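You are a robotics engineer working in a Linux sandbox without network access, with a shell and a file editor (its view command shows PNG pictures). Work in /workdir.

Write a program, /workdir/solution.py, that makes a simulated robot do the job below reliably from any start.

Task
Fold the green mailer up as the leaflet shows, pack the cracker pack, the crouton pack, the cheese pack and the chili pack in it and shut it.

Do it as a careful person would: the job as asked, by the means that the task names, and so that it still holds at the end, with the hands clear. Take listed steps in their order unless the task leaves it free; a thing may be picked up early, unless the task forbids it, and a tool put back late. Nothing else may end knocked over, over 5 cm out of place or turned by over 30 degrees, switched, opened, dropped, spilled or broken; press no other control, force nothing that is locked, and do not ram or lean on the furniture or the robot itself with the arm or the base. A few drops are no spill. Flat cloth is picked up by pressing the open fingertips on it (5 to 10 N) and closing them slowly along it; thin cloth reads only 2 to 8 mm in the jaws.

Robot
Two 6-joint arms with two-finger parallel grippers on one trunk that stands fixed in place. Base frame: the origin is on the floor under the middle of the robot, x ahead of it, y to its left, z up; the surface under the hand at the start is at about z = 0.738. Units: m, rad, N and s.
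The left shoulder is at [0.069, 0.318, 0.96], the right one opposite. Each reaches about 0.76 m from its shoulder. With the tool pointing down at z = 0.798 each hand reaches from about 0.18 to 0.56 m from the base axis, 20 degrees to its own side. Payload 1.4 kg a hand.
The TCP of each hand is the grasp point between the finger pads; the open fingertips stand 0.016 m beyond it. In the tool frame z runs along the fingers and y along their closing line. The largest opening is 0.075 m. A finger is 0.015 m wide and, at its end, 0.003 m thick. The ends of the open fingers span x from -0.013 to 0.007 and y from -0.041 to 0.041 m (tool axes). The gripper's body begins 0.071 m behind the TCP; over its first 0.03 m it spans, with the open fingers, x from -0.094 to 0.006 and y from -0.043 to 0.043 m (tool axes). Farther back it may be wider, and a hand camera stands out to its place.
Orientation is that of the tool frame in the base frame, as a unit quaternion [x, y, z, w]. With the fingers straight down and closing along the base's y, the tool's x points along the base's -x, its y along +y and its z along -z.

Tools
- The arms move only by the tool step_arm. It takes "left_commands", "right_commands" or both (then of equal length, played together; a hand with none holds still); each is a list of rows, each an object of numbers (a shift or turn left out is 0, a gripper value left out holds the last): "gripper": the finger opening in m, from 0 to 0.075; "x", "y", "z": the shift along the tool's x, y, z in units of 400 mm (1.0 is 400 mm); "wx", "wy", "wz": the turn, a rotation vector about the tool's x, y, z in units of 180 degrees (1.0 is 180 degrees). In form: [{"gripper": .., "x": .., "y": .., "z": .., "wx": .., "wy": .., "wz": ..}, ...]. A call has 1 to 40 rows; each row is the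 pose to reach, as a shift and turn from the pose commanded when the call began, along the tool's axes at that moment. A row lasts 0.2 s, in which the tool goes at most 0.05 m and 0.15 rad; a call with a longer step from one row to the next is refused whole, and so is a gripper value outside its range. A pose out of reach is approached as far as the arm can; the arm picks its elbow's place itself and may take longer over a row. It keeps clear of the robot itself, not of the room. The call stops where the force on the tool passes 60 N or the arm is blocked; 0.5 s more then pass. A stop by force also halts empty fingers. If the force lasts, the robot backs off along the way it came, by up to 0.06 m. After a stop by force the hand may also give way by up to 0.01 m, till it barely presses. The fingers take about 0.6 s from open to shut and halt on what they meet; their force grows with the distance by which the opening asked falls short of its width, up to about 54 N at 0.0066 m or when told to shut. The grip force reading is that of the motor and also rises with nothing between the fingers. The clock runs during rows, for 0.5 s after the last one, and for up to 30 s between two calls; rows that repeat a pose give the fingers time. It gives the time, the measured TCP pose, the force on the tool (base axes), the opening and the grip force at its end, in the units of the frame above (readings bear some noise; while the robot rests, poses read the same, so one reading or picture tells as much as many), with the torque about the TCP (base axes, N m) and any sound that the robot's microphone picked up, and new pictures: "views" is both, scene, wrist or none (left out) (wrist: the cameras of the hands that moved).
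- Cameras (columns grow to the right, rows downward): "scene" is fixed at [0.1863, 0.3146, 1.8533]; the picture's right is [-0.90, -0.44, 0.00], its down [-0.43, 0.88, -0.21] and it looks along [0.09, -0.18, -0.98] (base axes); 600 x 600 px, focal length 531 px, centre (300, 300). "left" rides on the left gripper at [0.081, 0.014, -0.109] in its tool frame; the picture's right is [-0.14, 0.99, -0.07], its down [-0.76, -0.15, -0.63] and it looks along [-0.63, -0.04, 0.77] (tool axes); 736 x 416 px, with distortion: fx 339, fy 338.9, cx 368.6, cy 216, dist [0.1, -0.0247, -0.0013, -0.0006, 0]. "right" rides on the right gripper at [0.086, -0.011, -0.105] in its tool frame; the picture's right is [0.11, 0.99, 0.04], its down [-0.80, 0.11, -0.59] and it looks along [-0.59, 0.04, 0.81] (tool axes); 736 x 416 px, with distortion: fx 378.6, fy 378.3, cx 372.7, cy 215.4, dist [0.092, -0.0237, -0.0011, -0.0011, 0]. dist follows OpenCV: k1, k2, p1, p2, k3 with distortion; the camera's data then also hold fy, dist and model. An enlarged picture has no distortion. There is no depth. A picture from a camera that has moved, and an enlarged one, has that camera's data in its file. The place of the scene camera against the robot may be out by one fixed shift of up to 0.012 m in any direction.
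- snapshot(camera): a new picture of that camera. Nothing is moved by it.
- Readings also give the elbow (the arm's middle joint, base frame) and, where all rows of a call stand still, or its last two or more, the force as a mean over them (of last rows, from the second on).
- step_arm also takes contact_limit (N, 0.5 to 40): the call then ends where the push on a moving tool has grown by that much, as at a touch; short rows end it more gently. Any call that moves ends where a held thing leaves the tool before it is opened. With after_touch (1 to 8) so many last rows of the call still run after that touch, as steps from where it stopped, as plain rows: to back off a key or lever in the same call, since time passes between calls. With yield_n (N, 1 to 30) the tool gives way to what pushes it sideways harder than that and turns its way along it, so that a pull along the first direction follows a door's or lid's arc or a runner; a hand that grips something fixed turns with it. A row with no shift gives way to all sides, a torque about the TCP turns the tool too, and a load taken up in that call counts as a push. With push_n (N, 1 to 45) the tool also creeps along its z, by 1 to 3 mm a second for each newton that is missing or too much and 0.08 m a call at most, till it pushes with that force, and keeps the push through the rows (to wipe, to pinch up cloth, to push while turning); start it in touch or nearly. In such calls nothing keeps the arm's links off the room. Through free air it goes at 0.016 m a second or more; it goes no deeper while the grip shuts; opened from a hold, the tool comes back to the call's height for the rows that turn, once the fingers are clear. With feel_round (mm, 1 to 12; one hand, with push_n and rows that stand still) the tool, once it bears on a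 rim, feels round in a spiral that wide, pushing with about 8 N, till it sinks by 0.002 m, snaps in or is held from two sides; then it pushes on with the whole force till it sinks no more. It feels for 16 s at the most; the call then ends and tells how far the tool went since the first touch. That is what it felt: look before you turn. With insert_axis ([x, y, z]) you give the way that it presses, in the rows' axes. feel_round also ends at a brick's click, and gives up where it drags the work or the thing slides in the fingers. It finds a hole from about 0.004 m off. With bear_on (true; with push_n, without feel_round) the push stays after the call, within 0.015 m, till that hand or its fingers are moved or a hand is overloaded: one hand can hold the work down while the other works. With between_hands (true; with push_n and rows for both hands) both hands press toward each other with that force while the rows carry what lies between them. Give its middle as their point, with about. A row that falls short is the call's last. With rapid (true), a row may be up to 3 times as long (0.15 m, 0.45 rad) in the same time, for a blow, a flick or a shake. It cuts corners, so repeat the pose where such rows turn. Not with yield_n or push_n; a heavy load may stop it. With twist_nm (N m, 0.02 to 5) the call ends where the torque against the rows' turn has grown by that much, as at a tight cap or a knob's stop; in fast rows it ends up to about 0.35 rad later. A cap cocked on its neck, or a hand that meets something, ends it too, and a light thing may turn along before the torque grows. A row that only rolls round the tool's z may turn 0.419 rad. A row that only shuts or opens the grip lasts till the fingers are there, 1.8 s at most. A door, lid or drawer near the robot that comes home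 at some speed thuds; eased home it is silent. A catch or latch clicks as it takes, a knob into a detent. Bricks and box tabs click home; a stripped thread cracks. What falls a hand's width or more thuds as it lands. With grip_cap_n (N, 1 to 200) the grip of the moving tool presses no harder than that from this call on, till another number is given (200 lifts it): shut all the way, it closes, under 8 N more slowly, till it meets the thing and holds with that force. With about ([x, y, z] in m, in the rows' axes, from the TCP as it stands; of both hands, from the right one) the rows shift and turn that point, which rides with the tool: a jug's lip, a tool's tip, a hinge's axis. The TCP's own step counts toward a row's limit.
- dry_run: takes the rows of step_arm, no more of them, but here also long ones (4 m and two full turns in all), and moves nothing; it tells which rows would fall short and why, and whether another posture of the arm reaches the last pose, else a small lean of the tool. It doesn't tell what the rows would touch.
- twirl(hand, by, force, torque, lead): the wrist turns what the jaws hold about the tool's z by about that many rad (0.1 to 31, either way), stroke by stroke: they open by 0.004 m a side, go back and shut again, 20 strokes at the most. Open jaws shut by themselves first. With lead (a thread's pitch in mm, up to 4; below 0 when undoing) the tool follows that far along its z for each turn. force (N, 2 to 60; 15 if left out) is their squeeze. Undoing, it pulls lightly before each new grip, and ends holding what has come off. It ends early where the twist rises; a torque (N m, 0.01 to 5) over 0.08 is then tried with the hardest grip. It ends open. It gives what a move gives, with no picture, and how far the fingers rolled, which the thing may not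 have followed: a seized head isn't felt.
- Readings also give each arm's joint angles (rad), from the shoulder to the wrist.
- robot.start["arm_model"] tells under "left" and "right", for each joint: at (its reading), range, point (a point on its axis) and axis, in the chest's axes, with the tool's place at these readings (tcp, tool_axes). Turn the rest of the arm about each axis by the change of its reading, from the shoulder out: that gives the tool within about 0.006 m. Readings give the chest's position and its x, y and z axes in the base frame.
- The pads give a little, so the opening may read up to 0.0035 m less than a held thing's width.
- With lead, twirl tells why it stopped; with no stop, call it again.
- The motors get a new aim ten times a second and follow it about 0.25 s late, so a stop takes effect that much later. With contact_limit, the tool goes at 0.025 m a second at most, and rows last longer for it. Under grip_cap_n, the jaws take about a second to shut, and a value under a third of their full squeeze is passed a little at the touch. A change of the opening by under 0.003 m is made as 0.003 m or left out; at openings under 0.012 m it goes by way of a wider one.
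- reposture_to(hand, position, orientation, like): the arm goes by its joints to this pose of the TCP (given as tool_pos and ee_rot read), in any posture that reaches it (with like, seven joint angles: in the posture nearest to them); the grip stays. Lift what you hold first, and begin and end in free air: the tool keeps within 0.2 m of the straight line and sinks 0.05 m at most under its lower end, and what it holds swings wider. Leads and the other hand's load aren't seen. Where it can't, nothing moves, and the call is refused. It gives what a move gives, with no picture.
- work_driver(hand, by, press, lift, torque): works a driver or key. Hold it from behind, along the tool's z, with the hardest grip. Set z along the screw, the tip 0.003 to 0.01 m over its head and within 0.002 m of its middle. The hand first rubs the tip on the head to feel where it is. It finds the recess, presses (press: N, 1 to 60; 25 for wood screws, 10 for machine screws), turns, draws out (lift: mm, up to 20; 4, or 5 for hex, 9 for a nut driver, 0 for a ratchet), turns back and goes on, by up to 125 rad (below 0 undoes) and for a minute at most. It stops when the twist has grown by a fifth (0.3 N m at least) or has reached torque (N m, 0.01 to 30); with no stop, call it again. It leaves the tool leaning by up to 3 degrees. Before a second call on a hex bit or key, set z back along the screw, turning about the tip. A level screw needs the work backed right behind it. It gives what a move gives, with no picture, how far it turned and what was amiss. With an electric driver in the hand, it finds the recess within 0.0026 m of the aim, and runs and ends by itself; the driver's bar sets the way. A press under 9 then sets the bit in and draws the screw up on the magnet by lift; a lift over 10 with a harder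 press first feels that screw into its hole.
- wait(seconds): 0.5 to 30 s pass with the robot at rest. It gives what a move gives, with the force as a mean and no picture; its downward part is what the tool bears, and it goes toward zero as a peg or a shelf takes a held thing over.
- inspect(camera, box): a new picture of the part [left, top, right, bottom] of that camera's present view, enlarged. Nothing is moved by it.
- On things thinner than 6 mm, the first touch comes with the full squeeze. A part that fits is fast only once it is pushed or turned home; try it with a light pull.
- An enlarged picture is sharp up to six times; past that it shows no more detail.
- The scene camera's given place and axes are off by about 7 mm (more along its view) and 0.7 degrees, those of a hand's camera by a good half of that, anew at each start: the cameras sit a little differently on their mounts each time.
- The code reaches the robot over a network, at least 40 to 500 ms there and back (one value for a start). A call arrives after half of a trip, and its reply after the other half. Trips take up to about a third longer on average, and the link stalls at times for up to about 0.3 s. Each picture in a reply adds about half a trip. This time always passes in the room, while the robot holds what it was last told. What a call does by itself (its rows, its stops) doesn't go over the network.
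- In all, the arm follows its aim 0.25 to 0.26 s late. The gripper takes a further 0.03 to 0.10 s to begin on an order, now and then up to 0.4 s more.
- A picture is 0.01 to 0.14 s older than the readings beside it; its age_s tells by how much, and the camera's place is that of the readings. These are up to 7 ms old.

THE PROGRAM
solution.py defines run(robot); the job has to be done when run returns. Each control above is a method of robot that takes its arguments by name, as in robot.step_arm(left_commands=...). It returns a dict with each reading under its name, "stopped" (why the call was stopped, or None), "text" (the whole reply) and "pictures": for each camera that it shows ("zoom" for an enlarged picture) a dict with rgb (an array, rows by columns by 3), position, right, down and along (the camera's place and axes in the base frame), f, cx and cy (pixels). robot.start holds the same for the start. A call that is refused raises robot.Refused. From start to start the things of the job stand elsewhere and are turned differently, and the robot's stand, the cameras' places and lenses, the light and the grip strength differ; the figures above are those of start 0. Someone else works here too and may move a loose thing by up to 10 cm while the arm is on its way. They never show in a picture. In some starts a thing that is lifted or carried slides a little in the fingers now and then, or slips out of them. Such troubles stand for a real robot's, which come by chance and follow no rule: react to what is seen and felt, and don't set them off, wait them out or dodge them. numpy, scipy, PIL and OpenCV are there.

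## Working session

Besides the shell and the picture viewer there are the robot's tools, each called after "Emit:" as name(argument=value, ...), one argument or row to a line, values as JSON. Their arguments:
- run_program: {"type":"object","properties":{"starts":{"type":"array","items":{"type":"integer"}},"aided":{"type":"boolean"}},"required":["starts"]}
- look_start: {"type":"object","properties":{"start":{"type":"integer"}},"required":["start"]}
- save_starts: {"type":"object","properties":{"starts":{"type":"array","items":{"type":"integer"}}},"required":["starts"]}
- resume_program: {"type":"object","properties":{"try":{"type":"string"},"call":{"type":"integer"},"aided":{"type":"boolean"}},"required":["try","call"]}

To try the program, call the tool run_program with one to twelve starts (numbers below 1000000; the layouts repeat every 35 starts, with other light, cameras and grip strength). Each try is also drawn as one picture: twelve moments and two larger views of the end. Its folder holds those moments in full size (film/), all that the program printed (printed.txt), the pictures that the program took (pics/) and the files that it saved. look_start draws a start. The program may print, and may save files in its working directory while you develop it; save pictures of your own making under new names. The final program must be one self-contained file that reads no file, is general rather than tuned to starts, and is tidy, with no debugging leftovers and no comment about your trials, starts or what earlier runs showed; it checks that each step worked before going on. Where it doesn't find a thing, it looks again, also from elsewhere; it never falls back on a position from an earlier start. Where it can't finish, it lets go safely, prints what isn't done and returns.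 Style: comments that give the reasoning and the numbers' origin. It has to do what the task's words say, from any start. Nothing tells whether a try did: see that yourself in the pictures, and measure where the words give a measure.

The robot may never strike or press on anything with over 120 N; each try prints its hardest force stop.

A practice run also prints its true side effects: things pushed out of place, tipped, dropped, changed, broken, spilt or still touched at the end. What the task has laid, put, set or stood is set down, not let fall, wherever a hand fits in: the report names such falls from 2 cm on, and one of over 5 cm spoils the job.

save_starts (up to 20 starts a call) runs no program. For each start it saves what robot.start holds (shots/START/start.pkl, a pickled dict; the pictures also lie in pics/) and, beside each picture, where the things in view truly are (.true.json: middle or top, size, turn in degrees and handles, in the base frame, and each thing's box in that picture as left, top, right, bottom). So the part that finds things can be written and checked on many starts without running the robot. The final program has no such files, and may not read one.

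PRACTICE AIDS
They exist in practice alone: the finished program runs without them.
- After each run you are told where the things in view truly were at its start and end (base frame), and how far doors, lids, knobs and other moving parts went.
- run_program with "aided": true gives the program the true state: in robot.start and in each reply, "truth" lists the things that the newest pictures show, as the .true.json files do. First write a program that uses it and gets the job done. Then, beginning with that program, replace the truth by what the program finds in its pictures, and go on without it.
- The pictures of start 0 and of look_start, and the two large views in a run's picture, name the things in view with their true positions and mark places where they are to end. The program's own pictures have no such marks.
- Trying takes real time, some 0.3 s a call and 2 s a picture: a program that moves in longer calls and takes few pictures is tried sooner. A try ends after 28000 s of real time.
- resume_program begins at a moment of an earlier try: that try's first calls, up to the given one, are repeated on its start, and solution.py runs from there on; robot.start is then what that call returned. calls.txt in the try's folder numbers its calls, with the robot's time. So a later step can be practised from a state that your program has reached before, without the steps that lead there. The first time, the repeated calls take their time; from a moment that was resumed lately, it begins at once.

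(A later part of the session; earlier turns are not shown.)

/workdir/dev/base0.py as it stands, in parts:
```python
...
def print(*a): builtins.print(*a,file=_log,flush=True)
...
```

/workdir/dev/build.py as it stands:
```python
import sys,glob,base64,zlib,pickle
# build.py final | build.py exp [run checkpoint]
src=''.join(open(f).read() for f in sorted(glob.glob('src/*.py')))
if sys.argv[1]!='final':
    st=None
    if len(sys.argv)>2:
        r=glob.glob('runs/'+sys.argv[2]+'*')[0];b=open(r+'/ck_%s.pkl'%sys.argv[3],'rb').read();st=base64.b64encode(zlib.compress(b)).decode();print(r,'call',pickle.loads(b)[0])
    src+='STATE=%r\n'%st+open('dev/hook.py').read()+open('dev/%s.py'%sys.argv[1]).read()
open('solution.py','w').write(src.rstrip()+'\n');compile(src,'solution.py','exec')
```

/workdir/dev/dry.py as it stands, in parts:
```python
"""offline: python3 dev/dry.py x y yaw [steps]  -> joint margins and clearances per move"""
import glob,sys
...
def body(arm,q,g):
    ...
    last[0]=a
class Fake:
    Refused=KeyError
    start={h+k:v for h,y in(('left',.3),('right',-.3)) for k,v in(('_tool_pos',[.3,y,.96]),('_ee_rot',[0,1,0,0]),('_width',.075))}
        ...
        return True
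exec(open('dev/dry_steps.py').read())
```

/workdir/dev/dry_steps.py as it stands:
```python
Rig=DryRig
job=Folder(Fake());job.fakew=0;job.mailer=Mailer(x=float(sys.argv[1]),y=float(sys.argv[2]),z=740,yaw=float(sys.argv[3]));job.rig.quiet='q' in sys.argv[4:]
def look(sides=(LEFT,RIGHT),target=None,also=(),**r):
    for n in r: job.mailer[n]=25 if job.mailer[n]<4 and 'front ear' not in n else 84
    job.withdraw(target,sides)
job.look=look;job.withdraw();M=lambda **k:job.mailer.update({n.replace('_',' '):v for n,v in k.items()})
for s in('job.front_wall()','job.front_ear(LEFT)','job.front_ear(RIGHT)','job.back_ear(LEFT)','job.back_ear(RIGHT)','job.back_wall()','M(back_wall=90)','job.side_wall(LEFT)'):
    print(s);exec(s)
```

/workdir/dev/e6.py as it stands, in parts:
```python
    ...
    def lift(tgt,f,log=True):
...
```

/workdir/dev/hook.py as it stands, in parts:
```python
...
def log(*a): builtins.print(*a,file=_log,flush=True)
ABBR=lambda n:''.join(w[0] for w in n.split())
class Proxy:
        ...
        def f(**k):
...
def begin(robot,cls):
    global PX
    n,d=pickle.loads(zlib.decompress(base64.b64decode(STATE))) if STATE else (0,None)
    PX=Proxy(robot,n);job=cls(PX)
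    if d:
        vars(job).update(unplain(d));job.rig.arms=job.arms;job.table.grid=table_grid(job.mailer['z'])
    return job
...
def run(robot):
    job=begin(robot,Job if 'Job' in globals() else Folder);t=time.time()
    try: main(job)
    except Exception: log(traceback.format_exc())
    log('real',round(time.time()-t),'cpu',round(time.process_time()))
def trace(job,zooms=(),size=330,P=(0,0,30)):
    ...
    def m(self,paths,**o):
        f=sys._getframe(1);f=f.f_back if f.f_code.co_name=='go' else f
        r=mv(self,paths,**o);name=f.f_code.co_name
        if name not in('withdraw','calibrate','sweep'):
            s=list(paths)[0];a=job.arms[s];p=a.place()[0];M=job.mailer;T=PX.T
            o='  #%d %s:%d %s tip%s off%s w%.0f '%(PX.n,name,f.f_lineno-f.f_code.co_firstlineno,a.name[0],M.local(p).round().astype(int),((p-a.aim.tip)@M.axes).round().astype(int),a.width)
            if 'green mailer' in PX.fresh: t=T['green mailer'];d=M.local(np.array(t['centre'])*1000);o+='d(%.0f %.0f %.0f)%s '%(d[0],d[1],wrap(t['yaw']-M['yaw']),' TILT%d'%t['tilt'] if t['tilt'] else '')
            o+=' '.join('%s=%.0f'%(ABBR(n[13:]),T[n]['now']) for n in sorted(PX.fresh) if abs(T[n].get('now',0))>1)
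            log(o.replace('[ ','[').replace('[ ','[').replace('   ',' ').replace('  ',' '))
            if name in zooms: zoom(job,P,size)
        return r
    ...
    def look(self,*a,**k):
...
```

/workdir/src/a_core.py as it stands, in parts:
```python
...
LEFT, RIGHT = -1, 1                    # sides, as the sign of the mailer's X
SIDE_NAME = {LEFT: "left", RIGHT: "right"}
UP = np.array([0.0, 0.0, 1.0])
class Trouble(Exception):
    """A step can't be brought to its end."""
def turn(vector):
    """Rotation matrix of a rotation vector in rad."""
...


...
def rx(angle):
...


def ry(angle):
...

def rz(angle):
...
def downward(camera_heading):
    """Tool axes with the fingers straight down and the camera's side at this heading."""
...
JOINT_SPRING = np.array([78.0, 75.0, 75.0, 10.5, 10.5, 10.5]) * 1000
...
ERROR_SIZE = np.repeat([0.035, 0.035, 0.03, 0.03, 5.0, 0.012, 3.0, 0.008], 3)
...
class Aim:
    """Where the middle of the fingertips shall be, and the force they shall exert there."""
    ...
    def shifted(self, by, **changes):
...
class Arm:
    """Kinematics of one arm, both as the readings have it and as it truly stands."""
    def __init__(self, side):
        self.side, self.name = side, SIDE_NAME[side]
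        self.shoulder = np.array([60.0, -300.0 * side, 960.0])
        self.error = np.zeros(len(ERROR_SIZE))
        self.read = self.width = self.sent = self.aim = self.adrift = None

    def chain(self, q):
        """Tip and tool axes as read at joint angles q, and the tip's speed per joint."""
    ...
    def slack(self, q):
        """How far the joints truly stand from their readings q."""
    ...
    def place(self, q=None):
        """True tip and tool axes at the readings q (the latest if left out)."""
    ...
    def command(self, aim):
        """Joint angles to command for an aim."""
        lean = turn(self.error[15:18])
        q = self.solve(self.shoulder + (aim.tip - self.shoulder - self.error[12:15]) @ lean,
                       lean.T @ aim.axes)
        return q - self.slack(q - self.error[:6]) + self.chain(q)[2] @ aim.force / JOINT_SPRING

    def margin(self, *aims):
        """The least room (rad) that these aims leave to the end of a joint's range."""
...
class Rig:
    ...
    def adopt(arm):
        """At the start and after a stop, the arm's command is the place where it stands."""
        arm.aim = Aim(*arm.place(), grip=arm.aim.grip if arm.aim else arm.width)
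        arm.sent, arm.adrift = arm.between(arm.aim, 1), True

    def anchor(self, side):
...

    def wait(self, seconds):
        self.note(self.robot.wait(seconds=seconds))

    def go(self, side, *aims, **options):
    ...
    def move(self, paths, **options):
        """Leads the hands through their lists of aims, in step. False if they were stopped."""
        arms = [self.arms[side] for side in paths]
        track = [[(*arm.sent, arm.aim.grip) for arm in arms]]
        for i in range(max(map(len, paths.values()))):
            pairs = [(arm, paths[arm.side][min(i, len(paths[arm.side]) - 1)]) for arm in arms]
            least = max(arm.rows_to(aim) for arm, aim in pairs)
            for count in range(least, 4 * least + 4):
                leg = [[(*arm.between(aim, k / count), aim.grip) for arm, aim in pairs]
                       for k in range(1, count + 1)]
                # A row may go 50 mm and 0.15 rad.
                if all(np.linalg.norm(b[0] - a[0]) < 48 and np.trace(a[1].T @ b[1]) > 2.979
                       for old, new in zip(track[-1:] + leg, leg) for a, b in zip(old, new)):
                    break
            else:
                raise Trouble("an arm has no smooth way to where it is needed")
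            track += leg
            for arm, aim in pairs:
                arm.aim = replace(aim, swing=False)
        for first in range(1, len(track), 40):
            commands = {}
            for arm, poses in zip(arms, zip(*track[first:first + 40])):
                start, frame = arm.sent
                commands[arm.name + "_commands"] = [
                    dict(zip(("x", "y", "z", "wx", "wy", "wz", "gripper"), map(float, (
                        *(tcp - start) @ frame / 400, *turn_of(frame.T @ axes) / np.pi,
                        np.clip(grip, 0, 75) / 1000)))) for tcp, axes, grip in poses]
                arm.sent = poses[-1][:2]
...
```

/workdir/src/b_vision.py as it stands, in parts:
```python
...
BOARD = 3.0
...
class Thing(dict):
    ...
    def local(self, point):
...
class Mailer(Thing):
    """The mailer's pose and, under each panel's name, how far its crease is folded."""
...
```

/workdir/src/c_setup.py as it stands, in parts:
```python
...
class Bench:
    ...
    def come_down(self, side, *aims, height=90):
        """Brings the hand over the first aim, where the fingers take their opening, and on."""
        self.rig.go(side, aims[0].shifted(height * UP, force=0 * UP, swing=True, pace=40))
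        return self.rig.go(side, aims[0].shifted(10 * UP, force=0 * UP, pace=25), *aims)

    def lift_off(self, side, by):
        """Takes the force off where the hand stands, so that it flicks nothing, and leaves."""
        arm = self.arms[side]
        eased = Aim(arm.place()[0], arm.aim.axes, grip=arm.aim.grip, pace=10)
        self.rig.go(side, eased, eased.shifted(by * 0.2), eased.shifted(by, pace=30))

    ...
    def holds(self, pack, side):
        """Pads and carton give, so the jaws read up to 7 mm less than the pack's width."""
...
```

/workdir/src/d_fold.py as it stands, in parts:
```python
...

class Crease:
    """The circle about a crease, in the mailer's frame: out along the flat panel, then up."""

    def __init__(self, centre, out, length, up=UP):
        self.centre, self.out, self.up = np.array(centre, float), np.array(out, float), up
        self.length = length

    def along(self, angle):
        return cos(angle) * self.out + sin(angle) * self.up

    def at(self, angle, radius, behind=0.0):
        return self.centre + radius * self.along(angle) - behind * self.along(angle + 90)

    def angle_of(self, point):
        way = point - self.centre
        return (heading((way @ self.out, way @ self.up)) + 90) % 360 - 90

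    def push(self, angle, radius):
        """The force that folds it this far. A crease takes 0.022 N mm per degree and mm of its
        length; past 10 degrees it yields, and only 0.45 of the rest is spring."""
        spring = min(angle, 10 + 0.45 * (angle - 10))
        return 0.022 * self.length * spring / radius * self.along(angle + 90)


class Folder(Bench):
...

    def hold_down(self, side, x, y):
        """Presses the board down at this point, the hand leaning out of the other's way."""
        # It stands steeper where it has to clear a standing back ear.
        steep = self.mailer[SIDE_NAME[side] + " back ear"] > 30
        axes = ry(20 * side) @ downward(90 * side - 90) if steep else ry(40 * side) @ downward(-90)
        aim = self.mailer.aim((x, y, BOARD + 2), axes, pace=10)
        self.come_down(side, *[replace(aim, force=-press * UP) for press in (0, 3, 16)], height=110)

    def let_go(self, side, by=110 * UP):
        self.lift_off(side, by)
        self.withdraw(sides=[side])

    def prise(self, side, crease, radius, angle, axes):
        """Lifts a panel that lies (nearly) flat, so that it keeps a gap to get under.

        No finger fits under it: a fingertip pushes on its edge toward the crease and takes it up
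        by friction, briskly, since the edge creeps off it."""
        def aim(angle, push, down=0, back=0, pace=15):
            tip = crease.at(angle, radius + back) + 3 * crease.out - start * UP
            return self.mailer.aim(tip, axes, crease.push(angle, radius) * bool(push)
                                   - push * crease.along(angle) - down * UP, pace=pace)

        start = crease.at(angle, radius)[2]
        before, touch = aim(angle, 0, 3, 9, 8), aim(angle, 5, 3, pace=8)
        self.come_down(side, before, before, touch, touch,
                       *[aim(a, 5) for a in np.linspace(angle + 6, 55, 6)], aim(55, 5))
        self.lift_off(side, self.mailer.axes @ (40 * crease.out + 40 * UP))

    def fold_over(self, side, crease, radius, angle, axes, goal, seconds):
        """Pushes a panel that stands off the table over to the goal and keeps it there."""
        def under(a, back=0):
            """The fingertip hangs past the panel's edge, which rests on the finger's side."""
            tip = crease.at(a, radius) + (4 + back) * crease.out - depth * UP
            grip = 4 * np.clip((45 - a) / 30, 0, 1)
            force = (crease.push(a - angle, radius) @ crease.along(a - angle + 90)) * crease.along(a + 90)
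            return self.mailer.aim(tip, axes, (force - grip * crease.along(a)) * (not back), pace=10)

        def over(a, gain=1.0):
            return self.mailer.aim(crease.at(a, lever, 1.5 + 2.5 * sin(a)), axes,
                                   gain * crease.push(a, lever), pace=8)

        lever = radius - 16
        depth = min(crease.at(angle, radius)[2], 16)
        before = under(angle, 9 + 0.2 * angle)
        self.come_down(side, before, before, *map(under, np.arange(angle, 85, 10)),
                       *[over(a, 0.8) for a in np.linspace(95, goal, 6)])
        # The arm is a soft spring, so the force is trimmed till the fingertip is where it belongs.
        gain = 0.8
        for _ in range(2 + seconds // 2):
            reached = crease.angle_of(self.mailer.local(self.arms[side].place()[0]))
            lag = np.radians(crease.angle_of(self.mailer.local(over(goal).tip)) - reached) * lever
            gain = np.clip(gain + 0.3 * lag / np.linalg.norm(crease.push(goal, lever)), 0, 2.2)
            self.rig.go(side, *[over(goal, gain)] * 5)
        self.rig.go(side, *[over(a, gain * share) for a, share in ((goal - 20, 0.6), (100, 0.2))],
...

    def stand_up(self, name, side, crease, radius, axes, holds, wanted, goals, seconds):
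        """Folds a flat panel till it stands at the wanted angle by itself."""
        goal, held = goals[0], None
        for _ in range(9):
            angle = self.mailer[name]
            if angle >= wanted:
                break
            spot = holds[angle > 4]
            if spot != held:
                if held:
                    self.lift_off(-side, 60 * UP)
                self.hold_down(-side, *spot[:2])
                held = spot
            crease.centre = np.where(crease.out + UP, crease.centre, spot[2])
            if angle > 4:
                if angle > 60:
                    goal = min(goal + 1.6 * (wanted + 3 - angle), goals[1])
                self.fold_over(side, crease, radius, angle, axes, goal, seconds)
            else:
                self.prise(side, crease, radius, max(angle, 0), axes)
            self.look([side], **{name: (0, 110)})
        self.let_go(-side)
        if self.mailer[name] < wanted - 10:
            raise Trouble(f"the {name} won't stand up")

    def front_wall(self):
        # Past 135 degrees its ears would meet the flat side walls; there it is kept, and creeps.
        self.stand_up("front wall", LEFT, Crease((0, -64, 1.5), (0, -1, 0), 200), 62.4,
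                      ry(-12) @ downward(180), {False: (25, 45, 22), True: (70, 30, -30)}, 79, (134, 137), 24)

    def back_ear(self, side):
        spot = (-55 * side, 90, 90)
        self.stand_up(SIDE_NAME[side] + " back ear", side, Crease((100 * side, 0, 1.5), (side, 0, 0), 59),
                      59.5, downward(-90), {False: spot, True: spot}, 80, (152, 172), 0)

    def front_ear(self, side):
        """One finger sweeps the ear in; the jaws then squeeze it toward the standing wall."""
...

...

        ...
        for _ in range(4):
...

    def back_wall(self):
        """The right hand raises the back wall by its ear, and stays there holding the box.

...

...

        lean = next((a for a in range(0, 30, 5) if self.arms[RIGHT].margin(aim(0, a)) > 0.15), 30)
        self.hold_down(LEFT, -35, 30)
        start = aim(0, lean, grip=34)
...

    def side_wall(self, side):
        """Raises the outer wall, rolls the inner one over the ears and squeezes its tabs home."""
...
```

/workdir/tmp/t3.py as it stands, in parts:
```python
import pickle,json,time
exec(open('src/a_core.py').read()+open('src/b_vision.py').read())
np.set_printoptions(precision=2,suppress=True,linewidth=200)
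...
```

```bash
cd /workdir && python3 - <<'E'
s=open('src/a_core.py').read()
s=s.replace("""        self.error = np.zeros(len(ERROR_SIZE))
""","""        self.error, self.trim = np.zeros(len(ERROR_SIZE)), np.zeros(6)
""")
s=s.replace("""        return q - self.slack(q - self.error[:6]) + self.chain(q)[2] @ aim.force / JOINT_SPRING
""","""        return (q - self.slack(q - self.error[:6]) + self.trim
                + self.chain(q)[2] @ aim.force / JOINT_SPRING)
""")
s=s.replace("""        arm.aim = Aim(*arm.place(), grip=arm.aim.grip if arm.aim else arm.width)
""","""        arm.aim = Aim(*arm.place(), grip=arm.aim.grip if arm.aim else arm.width)
        arm.trim *= 0
""")
s=s.replace("""    def wait(self, seconds):""","""    def settle(self, side):
        \"\"\"Friction and weight leave a free hand up to 7 mm off its aim; this trims that out.\"\"\"
        arm = self.arms[side]
        for _ in range(3):
            if np.linalg.norm(arm.place()[0] - arm.aim.tip) < 1.5:
                break
            arm.trim = np.clip(arm.command(arm.aim) - arm.read, -0.025, 0.025)
            self.go(side, arm.aim)

    def wait(self, seconds):""")
s=s.replace("""            least = max(arm.rows_to""","""            for arm, aim in pairs:
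                arm.trim *= not aim.swing
            least = max(arm.rows_to""")
open('src/a_core.py','w').write(s)
s=open('src/c_setup.py').read()
s=s.replace("""        return self.rig.go(side, aims[0].shifted(10 * UP, force=0 * UP, pace=25), *aims)
""","""        self.rig.go(side, *[aims[0].shifted(10 * UP, force=0 * UP, pace=25)] * 2)
        self.rig.settle(side)
        return self.rig.go(side, *aims)
""")
open('src/c_setup.py','w').write(s)
s=open('dev/hook.py').read()
s=s.replace("job.rig.arms=job.arms;","job.rig.arms=job.arms;[vars(a).setdefault('trim',np.zeros(6)) for a in job.arms.values()];")
s=s.replace("            if 'green mailer' in PX.fresh: t=T['green mailer'];d=M","            o+='F%s '%push(job,s)\n            if 'green mailer' in PX.fresh: t=T['green mailer'];d=M")
s+='''def push(job,s):
    a=job.arms[s];w=1/np.array([170,500,300,40,45,40.]);return (np.linalg.lstsq(a.chain(a.read)[2]*w[:,None],w*JOINT_SPRING*(a.command(a.aim)-a.trim-a.read),rcond=None)[0]@job.mailer.axes).round(1)
'''
open('dev/hook.py','w').write(s)
E
cat > dev/g1.py <<'E'
def main(job):
    def trial(name,side,cr,radius,axes0,hold,grip,lean,pu,down,bias,step):
        job.hold_down(-side,*hold);job.look([side],**{name:(0,60)});m=job.mailer
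        now=lambda:PX.T['green mailer '+name]['now'] if 'green mailer '+name in PX.fresh else -99
        axes=turn(np.radians(lean)*np.cross(UP,cr.out))@axes0
        y=axes[:,1]*np.sign(axes[:,1]@cr.out);off=-y*grip/2 if grip else 3*cr.out
        def aim(a,p,d=0,back=0,pace=8): return m.aim(cr.at(a,radius+back)+off-1.5*UP,axes,bias*cr.along(a+90)*(a>0)-p*cr.along(a)-d*UP,pace=pace,grip=grip)
        def tip(): p=m.local(job.arms[side].place()[0])-off-cr.centre;F=push(job,side);G=-np.array(PX.last[SIDE_NAME[side]+'_ft_force'])@m.axes;return '(%.0f %.0f|%.1f %.1f|%.1f %.1f)'%(p@cr.out,p[2]+1.5,F@cr.out,F[2],G@cr.out,G[2])
        b=aim(0,0,down,7);job.come_down(side,b,b);o=[tip()]
        job.rig.go(side,aim(0,pu,down),*[aim(0,pu,.5)]*2);o.append(tip())
        if step:
          for a in range(step,61,step): job.rig.go(side,aim(a,pu));o.append(tip()+'%.0f'%now())
        else: job.rig.go(side,*[aim(a,pu,pace=25) for a in range(15,61,15)]);o.append(tip()+'%.0f'%now())
        job.lift_off(side,m.axes@(20*cr.out+80*UP));job.look([side],**{name:(0,60)});job.let_go(-side)
        log(ABBR(name),(grip,lean,pu,down,bias),*o,'rest',now(),round(job.mailer[name]))
    for par in((50,9,7,2.5,1,0),(50,9,9,2.5,1,0),(50,9,7,2.5,1,10)):
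        if job.mailer['front wall']<8: trial('front wall',LEFT,Crease((-22,-64,1.5),(0,-1,0),200),62.4,downward(180),(-10,50),*par)
    for s,par in((LEFT,(50,9,4,2.5,0,12)),(RIGHT,(50,9,4,2.5,1,0))):
        trial(SIDE_NAME[s]+' back ear',s,Crease((100*s,90,1.5),(s,0,0),59),59.5,downward(-90),(0,90),*par)
        trial(SIDE_NAME[s]+' inner wall',s,Crease((135*s,0,1.5),(s,0,0),59),98.8,downward(-90),(0,0),*par)
E
python3 dev/build.py g1 018 laid
```

```text
runs/018_start8 call 127
```

Emit:
resume_program(
  try="018_start8",
  call=127,
  aided=true,
)

```text
start 8: the program ran to its end; ended at 481 s after 147 calls; force stops 0; side effects: none; picture: runs/026_start8/film.png
truly, at the start (base frame, m): green mailer middle [0.374, 0.178, 0.75], turned -50.0 degrees; cracker pack middle [0.361, -0.101, 0.757], turned 89.0 degrees; green mailer inside top [0.377, 0.18, 0.751], turned -50.0 degrees; crouton pack middle [0.461, 0.555, 0.757], turned -126.0 degrees; cheese pack middle [0.566, 0.522, 0.757], turned -176.0 degrees; chili pack middle [0.421, -0.282, 0.757], turned 89.0 degrees; green mailer left outer wall middle [0.287, 0.281, 0.75], turned to 0.0 degrees (shut 90.0, open 0.0); green mailer left wall top middle [0.265, 0.308, 0.75], turned to 0.0 degrees (shut 90.0, open 0.0); green mailer left front ear middle [0.219, 0.216, 0.75], turned to -0.0 degrees (shut 90.0, open 0.0); green mailer left inner wall middle [0.243, 0.334, 0.75], turned to 0.0 degrees (shut 90.0, open 0.0); green mailer left back ear middle [0.363, 0.337, 0.75], turned to 0.0 degrees (shut 90.0, open 0.0); green mailer front wall middle [0.301, 0.116, 0.75], turned to 0.0 degrees (shut 90.0, open 0.0); green mailer right front ear middle [0.384, 0.019, 0.75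], turned to -0.0 degrees (shut 90.0, open 0.0); green mailer back wall middle [0.447, 0.239, 0.75], turned to -0.0 degrees (shut 90.0, open 0.0); green mailer left lid wing middle [0.446, 0.389, 0.75], turned to 0.0 degrees (shut 90.0, open 0.0); green mailer right outer wall middle [0.461, 0.074, 0.75], turned to 0.0 degrees (shut 90.0, open 0.0)
truly, at the end (base frame, m): green mailer middle [0.392, 0.002, 0.75], turned -91.0 degrees; cracker pack middle [0.42, -0.402, 0.757], turned -13.0 degrees; green mailer inside top [0.396, 0.002, 0.751], turned -91.0 degrees; crouton pack middle [0.461, 0.555, 0.757], turned -126.0 degrees; cheese pack middle [0.566, 0.522, 0.757], turned -176.0 degrees; chili pack middle [0.494, -0.327, 0.757], turned 176.0 degrees; green mailer left front ear middle [0.301, 0.133, 0.75], turned to 0.1 degrees (shut 90.0, open 0.0); green mailer right front ear middle [0.295, -0.124, 0.75], turned to 0.1 degrees (shut 90.0, open 0.0); green mailer right inner wall middle [0.387, -0.202, 0.754], turned to -0.0 degrees (shut 90.0, open 0.0); green mailer right wall top middle [0.388, -0.168, 0.75], turned to 5.6 degrees (shut 90.0, open 0.0); green mailer left inner wall middle [0.397, 0.206, 0.756], turned to -1.6 degrees (shut 90.0, open 0.0); green mailer left wall top middle [0.396, 0.172, 0.751], turned to 9.6 degrees (shut 90.0, open 0.0); green mailer right outer wall middle [0.389, -0.133, 0.75], turned to 0.2 degrees (shut 90.0, open 0.0); green mailer left outer wall middle [0.395, 0.137, 0.75], turned to 0.2 degrees (shut 90.0, open 0.0); green mailer front wall middle [0.297, 0.004, 0.75], turned to 0.0 degrees (shut 90.0, open 0.0); green mailer right back ear middle [0.483, -0.127, 0.759], turned to 17.6 degrees (shut 90.0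, open 0.0)
truly, parts that move: green mailer left outer wall turns from 90 (shut) to 0 (open) degrees: 0 at the start, 0 to 14.9 on the way, 0.2 at the end; green mailer left wall top turns from 90 (shut) to 0 (open) degrees: 0 at the start, -0.1 to 16.6 on the way, 9.6 at the end; green mailer left front ear turns from 90 (shut) to 0 (open) degrees: -0 at the start, -0 to 0.2 on the way, 0.1 at the end; green mailer left inner wall turns from 90 (shut) to 0 (open) degrees: 0 at the start, -1.6 to 14.3 on the way, -1.6 at the end; green mailer left back ear turns from 90 (shut) to 0 (open) degrees: 0 at the start, 0 to 46.1 on the way, 19 at the end; green mailer front wall turns from 90 (shut) to 0 (open) degrees: 0 at the start, 0 to 11.1 on the way, 0 at the end; green mailer right front ear turns from 90 (shut) to 0 (open) degrees: -0 at the start, -0 to 0.2 on the way, 0.1 at the end; green mailer back wall turns from 90 (shut) to 0 (open) degrees: -0 at the start, -0 to 7.1 on the way, -0 at the end
```

```bash
cd /workdir && cut -c1-260 runs/026*/log.txt
```

```text
   > 142 left hand out of reach, approached as far as the arm can: row 5 (row 5: the arm would meet the other arm; short by 0.021 m and 0.0
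   > 143 left hand out of reach, approached as far as the arm can: row 1 (row 1: the arm would meet the other arm; short by 0.04 m and 0.10
   > 147 right hand out of reach, approached as far as the arm can: row 1 (row 1: the arm would meet the other arm; short by 0.009 m and 0.
fw (50, 9, 7, 2.5, 1) (71 -1|-0.2 -2.4|-0.5 -6.1) (52 1|-4.5 0.4|-4.2 0.0) (20 41|-0.8 1.7|0.6 0.8)0 rest 0.0 -1
   > 164 left hand out of reach, approached as far as the arm can: row 5 (row 5: the arm would meet the other arm; short by 0.012 m and 0.0
fw (50, 9, 9, 2.5, 1) (70 -1|-0.1 -2.7|0.5 -6.2) (46 2|-5.7 0.7|-5.0 -0.3) (14 37|-0.4 2.8|-0.6 -0.4)0 rest 0.0 0
   > 189 left hand out of reach, approached as far as the arm can: row 9 (row 9: the arm would meet the other arm; short by 0.016 m and 0.0
fw (50, 9, 7, 2.5, 1) (72 -0|-0.1 -2.0|-1.5 -6.0) (57 1|-5.7 -1.1|-4.9 -1.1) (56 6|-5.3 1.3|-4.1 2.3)4 (55 13|-4.8 2.7|-6.0 2.9)8 (54 20|-4.7 4.0|-4.6 1.9)9 (52 28|-5.3 1.1|-4.3 3.2)10 (51 30|-5.1 2.7|-5.3 1.2)11 (49 34|-5.2 2.3|-6.2 1.1)11 rest 0.0 3
lbe (50, 9, 4, 2.5, 0) (67 0|-0.1 -2.4|-0.5 -5.2) (56 2|-3.5 -0.9|-3.9 -2.5) (56 6|-3.0 1.0|-2.6 1.0)4 (54 15|-2.8 2.3|-3.2 0.4)13 (51 25|-3.1 1.4|-4.2 0.0)24 (47 33|-3.0 1.7|-3.5 -1.0)33 (38 44|-2.9 -1.1|-3.8 -0.6)46 rest -99 20
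liw (50, 9, 4, 2.5, 0) (107 0|-0.3 -2.9|-0.1 -6.7) (97 1|-3.9 -2.5|-4.0 -1.6) (97 15|-3.5 0.2|-3.2 0.5)2 (93 33|-3.6 -0.0|-3.4 -0.3)6 (85 50|-3.8 -0.4|-3.2 0.2)11 (76 64|-4.1 -0.3|-3.7 0.0)14 (50 76|-1.4 -0.7|-1.2 -0.3)-2 rest -1.6 9
rbe (50, 9, 4, 2.5, 1) (67 -0|-0.1 -2.8|0.1 -3.5) (58 1|-3.6 -1.4|-3.5 -0.2) (42 40|-4.1 0.4|-3.2 -1.8)43 rest 17.6 18
riw (50, 9, 4, 2.5, 1) (106 -1|0.1 -1.7|0.7 -6.4) (97 0|-3.5 -0.9|-4.1 -2.0) (44 79|-1.1 0.6|0.6 0.9)-0 rest -0.0 6
real 284 cpu 4
```

```bash
cd /workdir
cat > tmp/t8.py <<'E'
import sys
s=open('dev/dry.py').read();exec(s[:s.index('class Fake')])
A={s:Arm(s) for s in(-1,1)}
def pts(s,aim):
    a=A[s];c=body(a,a.command(aim),aim.grip);b=body(a,a.command(replace(aim,force=0*UP)),aim.grip)
    return np.r_[c['wrist'],c['arm']],np.concatenate(list(b.values())),b
def lifter(m,X,stage):
    cr=Crease((X,-64,1.5),(0,-1,0),200)
    if stage==0: R=rx(9)@downward(180);P=[m.aim(cr.at(a,62.4)+(0,25,2),R,-7*cr.along(a)+2*cr.along(a+90),grip=50) for a in(0,20,40)]
    else: R=ry(-15)@downward(180);P=[m.aim(cr.at(a,48,4),R,5*cr.along(a+90)) for a in(40,90,115,137)]
    Q=[pts(-1,p) for p in P];return [cKDTree(np.concatenate([q[i] for q in Q])) for i in(0,1)]
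M=[Mailer(x=x,y=0,z=740,yaw=-90) for x in(345,440)];dice=np.random.default_rng(0)
for stage,dx,y in((0,15,-5),(0,35,-5),(1,40,40),(1,70,40)):
  for X in(-80,-50,-22,22):
    L=[lifter(m,X,stage) for m in M];res=[]
    for lean,lh,h in dice.uniform((10,-10,-130),(65,80,40),(250,3)):
        R=rz(lh)@ry(lean)@rz(-lh)@downward(h);sc=99
        for m,l in zip(M,L):
            aim=m.aim((X+dx,y,3),R,(0,0,-16))
            if min(A[1].margin(aim),A[1].margin(aim.shifted(100*UP,force=0*UP)))<.08: sc=-99;break
            c,b,P=pts(1,aim);low=min(P[k][:,2].min() for k in P if k!='tip')-743
            if low<6: sc=-99;break
            sc=min(sc,l[0].query(c,distance_upper_bound=99)[0].min()-15,l[1].query(b,distance_upper_bound=99)[0].min())
            if sc<0: break
        res.append((sc,lean,lh,h))
    print(stage,dx,X,*np.array(sorted(res)[::-1][:3]))
E
time python3 tmp/t8.py
```

```text
0 15 -80 [ 34.  58.  18. -44.] [ 18.  43.  20. -63.] [ 17.  50.  -3. -70.]
0 15 -50 [ 35.  60.  17. -57.] [ 23.  56.  16. -41.] [ 15.  52.  -3. -65.]
0 15 -22 [ 22.  59.   4. -80.] [ 19.  53.  10. -73.] [ 18.  54.  16. -47.]
0 15 22 [ 20.  56.   7. -75.] [ 16.  57.  20. -69.] [ 11.  53.   4. -62.]
0 35 -80 [ 45.  56.  24. -43.] [ 42.  52.  16. -54.] [ 36.  57.   1. -61.]
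0 35 -50 [ 41.  59.  22. -41.] [ 36.  53.  25. -56.] [ 35.  55.  12. -47.]
0 35 -22 [ 39.  58.  16. -62.] [ 30.  55.  16. -43.] [ 16.  42.   4. -69.]
0 35 22 [ 31.  55.  16. -74.] [ 30.  58.  18. -58.] [ 29.  59.  16. -48.]
1 40 -80 [ 62.  58.   1. -86.] [ 57.  53.   6. -74.] [ 54.  46.  11. -82.]
1 40 -50 [ 71.  60.  17. -47.] [ 59.  53.  16. -38.] [ 59.  52.  13. -42.]
1 40 -22 [ 48.  53.  -4. -65.] [ 47.  48.   7. -56.] [ 45.  48.   3. -53.]
1 40 22 [ 61.  58.   5. -57.] [ 54.  46.  13. -77.] [ 53.  51.   3. -94.]
1 70 -80 [ 80.  59.   7. -61.] [ 71.  48.  12. -85.] [ 66.  52.  -0. -70.]
1 70 -50 [ 68.  52.  -2. -94.] [ 62.  53.  -8. -70.] [ 59.  46.   1. -79.]
1 70 -22 [ 77.  53.  19. -48.] [ 74.  55.   8. -63.] [ 69.  55.   2. -52.]
1 70 22 [ 78.  58.   4. -59.] [ 70.  52.   8. -58.] [ 69.  51.   9. -57.]
real	0m44.216s
user	0m44.138s
sys	0m0.080s
```

```bash
cd /workdir && python3 - <<'E'
s=open('src/d_fold.py').read()
i=s.index('    def hold_down');j=s.index('    def let_go')
s=s[:i]+'''    def hold_down(self, side, x, y, posture=LEANING):
        """Presses the board down at this point, the hand leaning out of the other's way."""
        lean, toward, roll = side * np.array(posture)
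        axes = rz(toward) @ ry(lean) @ downward(roll - toward - 90)
        aim = self.mailer.aim((x, y, BOARD), axes, pace=10)
        self.come_down(side, *[replace(aim, force=-press * UP) for press in (0, 3, 17)], height=110)

'''+s[j:]
s=s.replace('''class Crease:''','''# Postures of the hand that holds: its lean, how far that is toward the lid, and its roll.
LOW, LEANING, STEEP = (55, 15, 32), (40, 0, 0), (20, 0, 90)


class Crease:''')
i=s.index('    def prise');j=s.index('    def fold_over')
s=s[:i]+'''    def prise(self, side, crease, radius, angle, axes):
        """Lifts a panel that lies (nearly) flat, so that it keeps a gap to get under.

        No finger fits under it. The jaws open, and the outer finger's pad, which grips twice as
        well as its back, pushes on the edge toward the crease and takes it up by friction."""
        def aim(angle, push, down=0.0, back=0, pace=20):
            force = -push * crease.along(angle) - down * UP + lift * crease.along(angle + 90) * (not down)
            return self.mailer.aim(crease.at(angle, radius + back) - pad - start * UP, axes, force,
                                   grip=50, pace=pace)

        axes = turn(np.radians(9) * np.cross(UP, crease.out)) @ axes    # the other finger stays clear
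        pad = 25 * axes[:, 1] * np.sign(axes[:, 1] @ crease.out)
        start = crease.at(angle, radius)[2]
        # A new crease breaks at 15 degrees, under 1.5 N mm per mm of its length.
        lift = crease.length / radius
        push = 3.5 + lift
        self.come_down(side, *[aim(angle, 0, 2.5, 7, 8)] * 3, aim(angle, push, 2.5, pace=8),
                       *[aim(angle, push, 0.5)] * 2)
        self.rig.go(side, *[aim(a, push) for a in np.linspace(angle, 55, 6)[1:]], aim(55, push))
        self.lift_off(side, self.mailer.axes @ (15 * crease.out + 70 * UP))

'''+s[j:]
i=s.index('    def stand_up');j=s.index('    def front_ear')
s=s[:i]+'''    def stand_up(self, name, side, crease, radius, axes, holds, wanted, goals, seconds):
        """Folds a flat panel till it stands at the wanted angle by itself."""
        goal, held = goals[0], None
        for _ in range(10):
            angle = self.mailer[name]
            if angle >= wanted:
                break
            if holds[angle > 7] != held:
                if held:
                    self.lift_off(-side, 60 * UP)
                held = holds[angle > 7]
                self.hold_down(-side, *held)
            elif angle > 7:
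                if angle > 60:
                    goal = min(goal + 1.6 * (wanted + 3 - angle), goals[1])
                self.fold_over(side, crease, radius, angle, ry(15 * side) @ axes, goal, seconds)
            else:
                self.prise(side, crease, radius, max(angle, 0), axes)
            self.look([side], **{name: (0, 110)})
        self.let_go(-side)
        if self.mailer[name] < wanted - 10:
            raise Trouble(f"the {name} won't stand up")

    def front_wall(self):
        # Past 135 degrees its ears would meet the flat side walls; there it is kept, and creeps.
        self.stand_up("front wall", LEFT, Crease((-25, -64, 1.5), (0, -1, 0), 200), 62.4,
                      downward(180), {False: (0, -5, LOW), True: (25, 35, LOW)}, 79, (134, 137), 24)

    def back_ear(self, side):
        hold = (0, 90) if side == LEFT else (-55, 90, STEEP)     # clear of the left ear, once that stands
        self.stand_up(SIDE_NAME[side] + " back ear", side, Crease((100 * side, 90, 1.5), (side, 0, 0), 59),
                      59.5, downward(-90), {False: hold, True: hold}, 80, (152, 172), 0)

'''+s[j:]
s=s.replace("self.hold_down(LEFT, -35, 30)","self.hold_down(LEFT, -35, 30, STEEP)")
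open('src/d_fold.py','w').write(s)
s=open('dev/dry_steps.py').read()
s=s.replace("    for n in r: job.mailer[n]=25 if job.mailer[n]<4 and 'front ear' not in n else 84","    for n in r: job.mailer[n]=84 if 'front ear' in n else SEQ.setdefault(n,[0,25,25,84]).pop(0)").replace("Rig=DryRig","Rig=DryRig;SEQ={}")
s=s.replace(",'job.back_wall()','M(back_wall=90)','job.side_wall(LEFT)'","")
open('dev/dry_steps.py','w').write(s)
s=open('dev/hook.py').read()
s=s.replace("f=sys._getframe(1);f=f.f_back if f.f_code.co_name=='go' else f\n        r=mv","f=sys._getframe(1);f=f.f_back if f.f_code.co_name=='go' else f\n        if f.f_code.co_name=='come_down' and f.f_lineno-f.f_code.co_firstlineno>4: f=f.f_back\n        r=mv").replace("('withdraw','calibrate','sweep')","('withdraw','calibrate','sweep','come_down','settle','lift_off')")
open('dev/hook.py','w').write(s)
E
python3 dev/dry.py 367 2 -87; python3 dev/build.py g2 018 laid
```

```text
job.front_wall()
   come_down   r finger~floor 11@0
   lift_off   r finger~floor 11@0
   come_down   r finger~floor 11@0
   come_down   l finger~front wall 10@2
   lift_off   r finger~floor 11@0
job.front_ear(LEFT)
   front_ear   l finger~left front ear 1@2; l finger~front wall 4@7
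job.front_ear(RIGHT)
   front_ear   r finger~right front ear 1@2; r finger~front wall 4@7
job.back_ear(LEFT)
job.back_ear(RIGHT)
runs/018_start8 call 127
```

Emit:
resume_program(
  try="018_start8",
  call=127,
  aided=true,
)

```text
start 8: the program ran to its end; ended at 393 s after 87 calls; force stops 0; side effects: none; picture: runs/027_start8/film.png
truly, at the start (base frame, m): green mailer middle [0.374, 0.178, 0.75], turned -50.0 degrees; cracker pack middle [0.361, -0.101, 0.757], turned 89.0 degrees; green mailer inside top [0.377, 0.18, 0.751], turned -50.0 degrees; crouton pack middle [0.461, 0.555, 0.757], turned -126.0 degrees; cheese pack middle [0.566, 0.522, 0.757], turned -176.0 degrees; chili pack middle [0.421, -0.282, 0.757], turned 89.0 degrees; green mailer left outer wall middle [0.287, 0.281, 0.75], turned to 0.0 degrees (shut 90.0, open 0.0); green mailer left wall top middle [0.265, 0.308, 0.75], turned to 0.0 degrees (shut 90.0, open 0.0); green mailer left front ear middle [0.219, 0.216, 0.75], turned to -0.0 degrees (shut 90.0, open 0.0); green mailer left inner wall middle [0.243, 0.334, 0.75], turned to 0.0 degrees (shut 90.0, open 0.0); green mailer left back ear middle [0.363, 0.337, 0.75], turned to 0.0 degrees (shut 90.0, open 0.0); green mailer front wall middle [0.301, 0.116, 0.75], turned to 0.0 degrees (shut 90.0, open 0.0); green mailer right front ear middle [0.384, 0.019, 0.75], turned to -0.0 degrees (shut 90.0, open 0.0); green mailer back wall middle [0.447, 0.239, 0.75], turned to -0.0 degrees (shut 90.0, open 0.0); green mailer left lid wing middle [0.446, 0.389, 0.75], turned to 0.0 degrees (shut 90.0, open 0.0); green mailer right outer wall middle [0.461, 0.074, 0.75], turned to 0.0 degrees (shut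 90.0, open 0.0)
truly, at the end (base frame, m): green mailer middle [0.391, 0.0, 0.75], turned -95.0 degrees; cracker pack middle [0.42, -0.402, 0.757], turned -13.0 degrees; green mailer inside top [0.395, 0.0, 0.751], turned -95.0 degrees; crouton pack middle [0.461, 0.555, 0.757], turned -126.0 degrees; cheese pack middle [0.566, 0.522, 0.757], turned -176.0 degrees; chili pack middle [0.494, -0.327, 0.757], turned 176.0 degrees; green mailer right front ear middle [0.286, -0.12, 0.75], turned to 0.0 degrees (shut 90.0, open 0.0); green mailer left front ear middle [0.307, 0.136, 0.75], turned to 0.0 degrees (shut 90.0, open 0.0); green mailer right wall top middle [0.377, -0.169, 0.75], turned to 0.1 degrees (shut 90.0, open 0.0); green mailer right inner wall middle [0.374, -0.203, 0.75], turned to 0.0 degrees (shut 90.0, open 0.0); green mailer right outer wall middle [0.38, -0.134, 0.75], turned to 0.1 degrees (shut 90.0, open 0.0); green mailer left wall top middle [0.404, 0.17, 0.75], turned to -0.0 degrees (shut 90.0, open 0.0); green mailer left outer wall middle [0.402, 0.135, 0.75], turned to 0.0 degrees (shut 90.0, open 0.0); green mailer left inner wall middle [0.407, 0.204, 0.75], turned to -0.0 degrees (shut 90.0, open 0.0); green mailer front wall middle [0.296, 0.008, 0.75], turned to 0.0 degrees (shut 90.0, open 0.0); green mailer right back ear middle [0.474, -0.135, 0.75], turned to 0.1 degrees (shut 90.0, open 0.0)
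truly, parts that move: green mailer left outer wall turns from 90 (shut) to 0 (open) degrees: 0 at the start, 0 to 0.1 on the way, 0 at the end; green mailer left wall top turns from 90 (shut) to 0 (open) degrees: 0 at the start, 0 to 0 on the way, -0 at the end; green mailer left front ear turns from 90 (shut) to 0 (open) degrees: -0 at the start, -0 to -0 on the way, 0 at the end; green mailer left inner wall turns from 90 (shut) to 0 (open) degrees: 0 at the start, 0 to 0 on the way, -0 at the end; green mailer left back ear turns from 90 (shut) to 0 (open) degrees: 0 at the start, 0 to 0 on the way, 0 at the end; green mailer front wall turns from 90 (shut) to 0 (open) degrees: 0 at the start, 0 to 0.6 on the way, 0 at the end; green mailer right front ear turns from 90 (shut) to 0 (open) degrees: -0 at the start, -0 to -0 on the way, 0 at the end; green mailer back wall turns from 90 (shut) to 0 (open) degrees: -0 at the start, -0 to -0 on the way, -0 at the end
```

```bash
cd /workdir && cat > dev/lg.sh <<'E'
#!/bin/bash
# lg.sh [run] : log with runs of the same code line thinned to first and last
r=$(ls -d runs/${1:-}* | tail -1)
awk '{k=$2; if(k==p && $1 ~ /^#/){l=$0} else {if(l!="")print l; l=""; print} p=k} END{if(l!="")print l}' $r/log.txt | cut -c1-${W:-150}
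E
chmod +x dev/lg.sh; dev/lg.sh | head -60
```

```text
 #132 hold_down:5 r tip[2 -5 1] off[2 0 -2] w0 F[-1.1 0. -18.3] d(-2 -1 1) 
LOOK 0.2s #134 t=258 est(366.0 1.9 -87.3) d(0.0 2.1 -3.1 1.3) tilt0 
 #139 prise:16 l tip[-27 -94 5] off[-2 8 1] w50 F[0.5 5.1 -1. ] d(0 4 0) 
 #140 prise:18 l tip[-22 -44 55] off[3 31 0] w50 F[0.2 -0.6 1.3] d(0 5 0) 
   > 141 left hand out of reach, approached as far as the arm can: row 4 (row 4: the arm would meet the other arm; short by 0.008 m and 0.0
LOOK 0.2s #144 t=273 est(371.9 1.7 -88.3) d(-0.9 0.3 -3.1 1.3) tilt0 fw=0/3 
 #148 prise:16 l tip[-24 -99 4] off[1 3 0] w50 F[-0.2 6. -2.3] d(-0 -1 1) 
 #149 prise:18 l tip[-17 -44 53] off[8 31 2] w50 F[-0.3 0. -0.4] d(-0 3 -1) 
   > 150 left hand out of reach, approached as far as the arm can: row 4 (row 4: the arm would meet the other arm; short by 0.01 m and 0.0 
LOOK 0.2s #153 t=287 est(375.8 0.0 -90.0) d(-0.8 2.0 -3.1 1.0) tilt0 fw=0/3 
 #156 prise:16 l tip[-24 -97 5] off[1 4 1] w50 F[-0. 5.8 -0.3] d(-1 0 1) 
 #157 prise:18 l tip[-18 -44 55] off[7 31 4] w50 F[-0. -0. 0.2] d(-1 3 -0) 
   > 158 left hand out of reach, approached as far as the arm can: row 4 (row 4: the arm would meet the other arm; short by 0.005 m and 0.0
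LOOK 0.3s #161 t=300 est(379.8 1.0 -91.0) d(-0.8 -0.0 -3.1 1.0) tilt0 fw=0/3 
 #164 prise:16 l tip[-25 -98 5] off[0 4 1] w50 F[0. 5.8 -0.3] d(-0 0 1) 
 #165 prise:18 l tip[-17 -42 57] off[8 33 5] w50 F[-0.1 0.2 -0.5] d(-0 3 -1) 
   > 166 left hand out of reach, approached as far as the arm can: row 6 (row 6: the arm would meet the other arm; short by 0.026 m and 0.0
LOOK 0.3s #169 t=313 est(384.5 0.2 -92.3) d(-1.5 0.8 -3.1 0.3) tilt0 fw=0/2 
 #173 prise:16 l tip[-25 -99 4] off[0 2 0] w50 F[-0.1 6.1 -1.7] d(-1 -2 0) 
 #174 prise:18 l tip[-16 -44 55] off[9 32 1] w50 F[-0.5 -0.1 -0.2] d(-1 1 0) 
   > 175 left hand out of reach, approached as far as the arm can: row 6 (row 6: the arm would meet the other arm; short by 0.024 m and 0.0
LOOK 0.3s #178 t=328 est(385.9 -1.4 -93.3) d(-0.9 2.4 -3.1 1.3) tilt0 
 #182 prise:16 l tip[-26 -98 4] off[-1 3 0] w50 F[0.1 5.8 -0.7] d(-2 -1 1) 
 #183 prise:18 l tip[-15 -43 57] off[10 32 3] w50 F[-0.5 0.1 -0.4] d(-1 1 0) 
   > 184 left hand out of reach, approached as far as the arm can: row 6 (row 6: the arm would meet the other arm; short by 0.024 m and 0.0
LOOK 0.2s #187 t=343 est(389.4 -0.9 -93.8) d(-2.4 0.9 -3.1 0.8) tilt0 
 #191 prise:16 l tip[-26 -99 5] off[-1 2 1] w50 F[0.1 6.3 -1.2] d(-1 -1 1) 
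 #192 prise:18 l tip[-18 -46 55] off[7 29 0] w50 F[-0.3 -0.1 2.1] d(-1 -0 -0) 
   > 193 left hand out of reach, approached as far as the arm can: row 6 (row 6: the arm would meet the other arm; short by 0.011 m and 0.0
LOOK 0.2s #196 t=358 est(390.8 -0.6 -94.4) d(-1.8 0.6 -3.1 0.4) tilt0 
 #200 prise:16 l tip[-25 -100 5] off[0 2 1] w50 F[-0.1 6.2 -1.3] d(-0 -2 0) 
 #201 prise:18 l tip[-18 -41 57] off[7 34 2] w50 F[0. -1. 1.9] d(-1 0 0) 
LOOK 0.2s #204 t=372 est(392.3 -1.0 -95.1) d(-1.3 1.0 -3.1 1.1) tilt0 
 #207 prise:16 l tip[-24 -99 5] off[1 3 1] w50 F[-0. 6.4 -1.5] d(-1 -1 0) 
 #208 prise:18 l tip[-15 -41 62] off[10 34 7] w50 F[-0.2 0.3 -0.8] d(-1 -0 0) 
   > 209 left hand out of reach, approached as far as the arm can: row 6 (row 6: the arm would meet the other arm; short by 0.007 m and 0.0
LOOK 0.2s #212 t=386 est(393.0 -0.7 -95.5) d(-1.0 0.7 -3.1 0.5) tilt0 
Traceback (most recent call last):
  File "solution.py", line 1375, in run
    try: main(job)
         ~~~~^^^^^
  File "solution.py", line 1403, in main
    job.front_wall();check(job,'fw')
    ~~~~~~~~~~~~~~^^
  File "solution.py", line 1202, in front_wall
    self.stand_up("front wall", LEFT, Crease((-25, -64, 1.5), (0, -1, 0), 200), 62.4,
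    ~~~~~~~~~~~~~^^^^^^^^^^^^^^^^^^^^^^^^^^^^^^^^^^^^^^^^^^^^^^^^^^^^^^^^^^^^^^^^^^^^
  File "solution.py", line 1198, in stand_up
    raise Trouble(f"the {name} won't stand up")
<run_path>.Trouble: the front wall won't stand up

real 199 cpu 3
```

```bash
cd /workdir && python3 - <<'E'
s=open('src/c_setup.py').read()
s=s.replace("eased = Aim(arm.place()[0], arm.aim.axes, grip=arm.aim.grip, pace=10)","eased = Aim(*arm.place(), grip=arm.aim.grip, pace=10)")
open('src/c_setup.py','w').write(s)
s=open('dev/hook.py').read()
s=s.replace("    except Exception: log(traceback.format_exc())","    except Trouble as e: log('TROUBLE',e)\n    except Exception: log(traceback.format_exc()[-700:])")
open('dev/hook.py','w').write(s)
E
cat > dev/g1.py <<'E'
def main(job):
    def trial(name,side,cr,radius,axes0,grip,lean,pu,down,bias,step):
        job.look([side],**{name:(0,60)});m=job.mailer
        now=lambda:PX.T['green mailer '+name]['now'] if 'green mailer '+name in PX.fresh else -99
        axes=turn(np.radians(lean)*np.cross(UP,cr.out))@axes0
        y=axes[:,1]*np.sign(axes[:,1]@cr.out);off=-y*grip/2 if grip else 3*cr.out
        def aim(a,p,d=0,back=0,pace=8): return m.aim(cr.at(a,radius+back)+off-1.5*UP,axes,bias*min(a/15,1)*cr.along(a+90)-p*cr.along(a)-d*UP,pace=pace,grip=grip)
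        def tip(): p=m.local(job.arms[side].place()[0])-off-cr.centre;F=push(job,side);return '(%.0f %.0f|%.1f %.1f)'%(p@cr.out,p[2]+1.5,F@cr.out,F[2])
        b=aim(0,0,down,7);job.come_down(side,b,b);o=[tip()]
        job.rig.go(side,aim(0,pu,down),*[aim(0,pu,1.5)]*2);o.append(tip())
        for a in (4,8,12,16,22,30,40):
            job.rig.go(side,aim(a,pu));o.append(tip()+'%.0f'%now())
            if a>8 and now()<2: break
        job.lift_off(side,m.axes@(30*cr.out+70*UP))
        log(ABBR(name),(grip,lean,pu,down,bias),*o,'rest',now());return now()
    job.hold_down(RIGHT,0,-5,LOW);job.rig.go(RIGHT,replace(job.arms[RIGHT].aim,force=-26*UP+job.mailer.axes@(0,-2,0)))
    for par in((50,9,7,2.5,3,0),(50,20,7,2.5,3,0),(70,4,7,2.5,3,0),(50,9,11,2.5,3,0),(50,20,11,2.5,3,0),(0,5,11,2.5,3,0)):
        if trial('front wall',LEFT,Crease((-25,-64,1.5),(0,-1,0),200),62.4,downward(180),*par)>3: break
E
python3 dev/build.py g1 018 laid
```

```text
runs/018_start8 call 127
```

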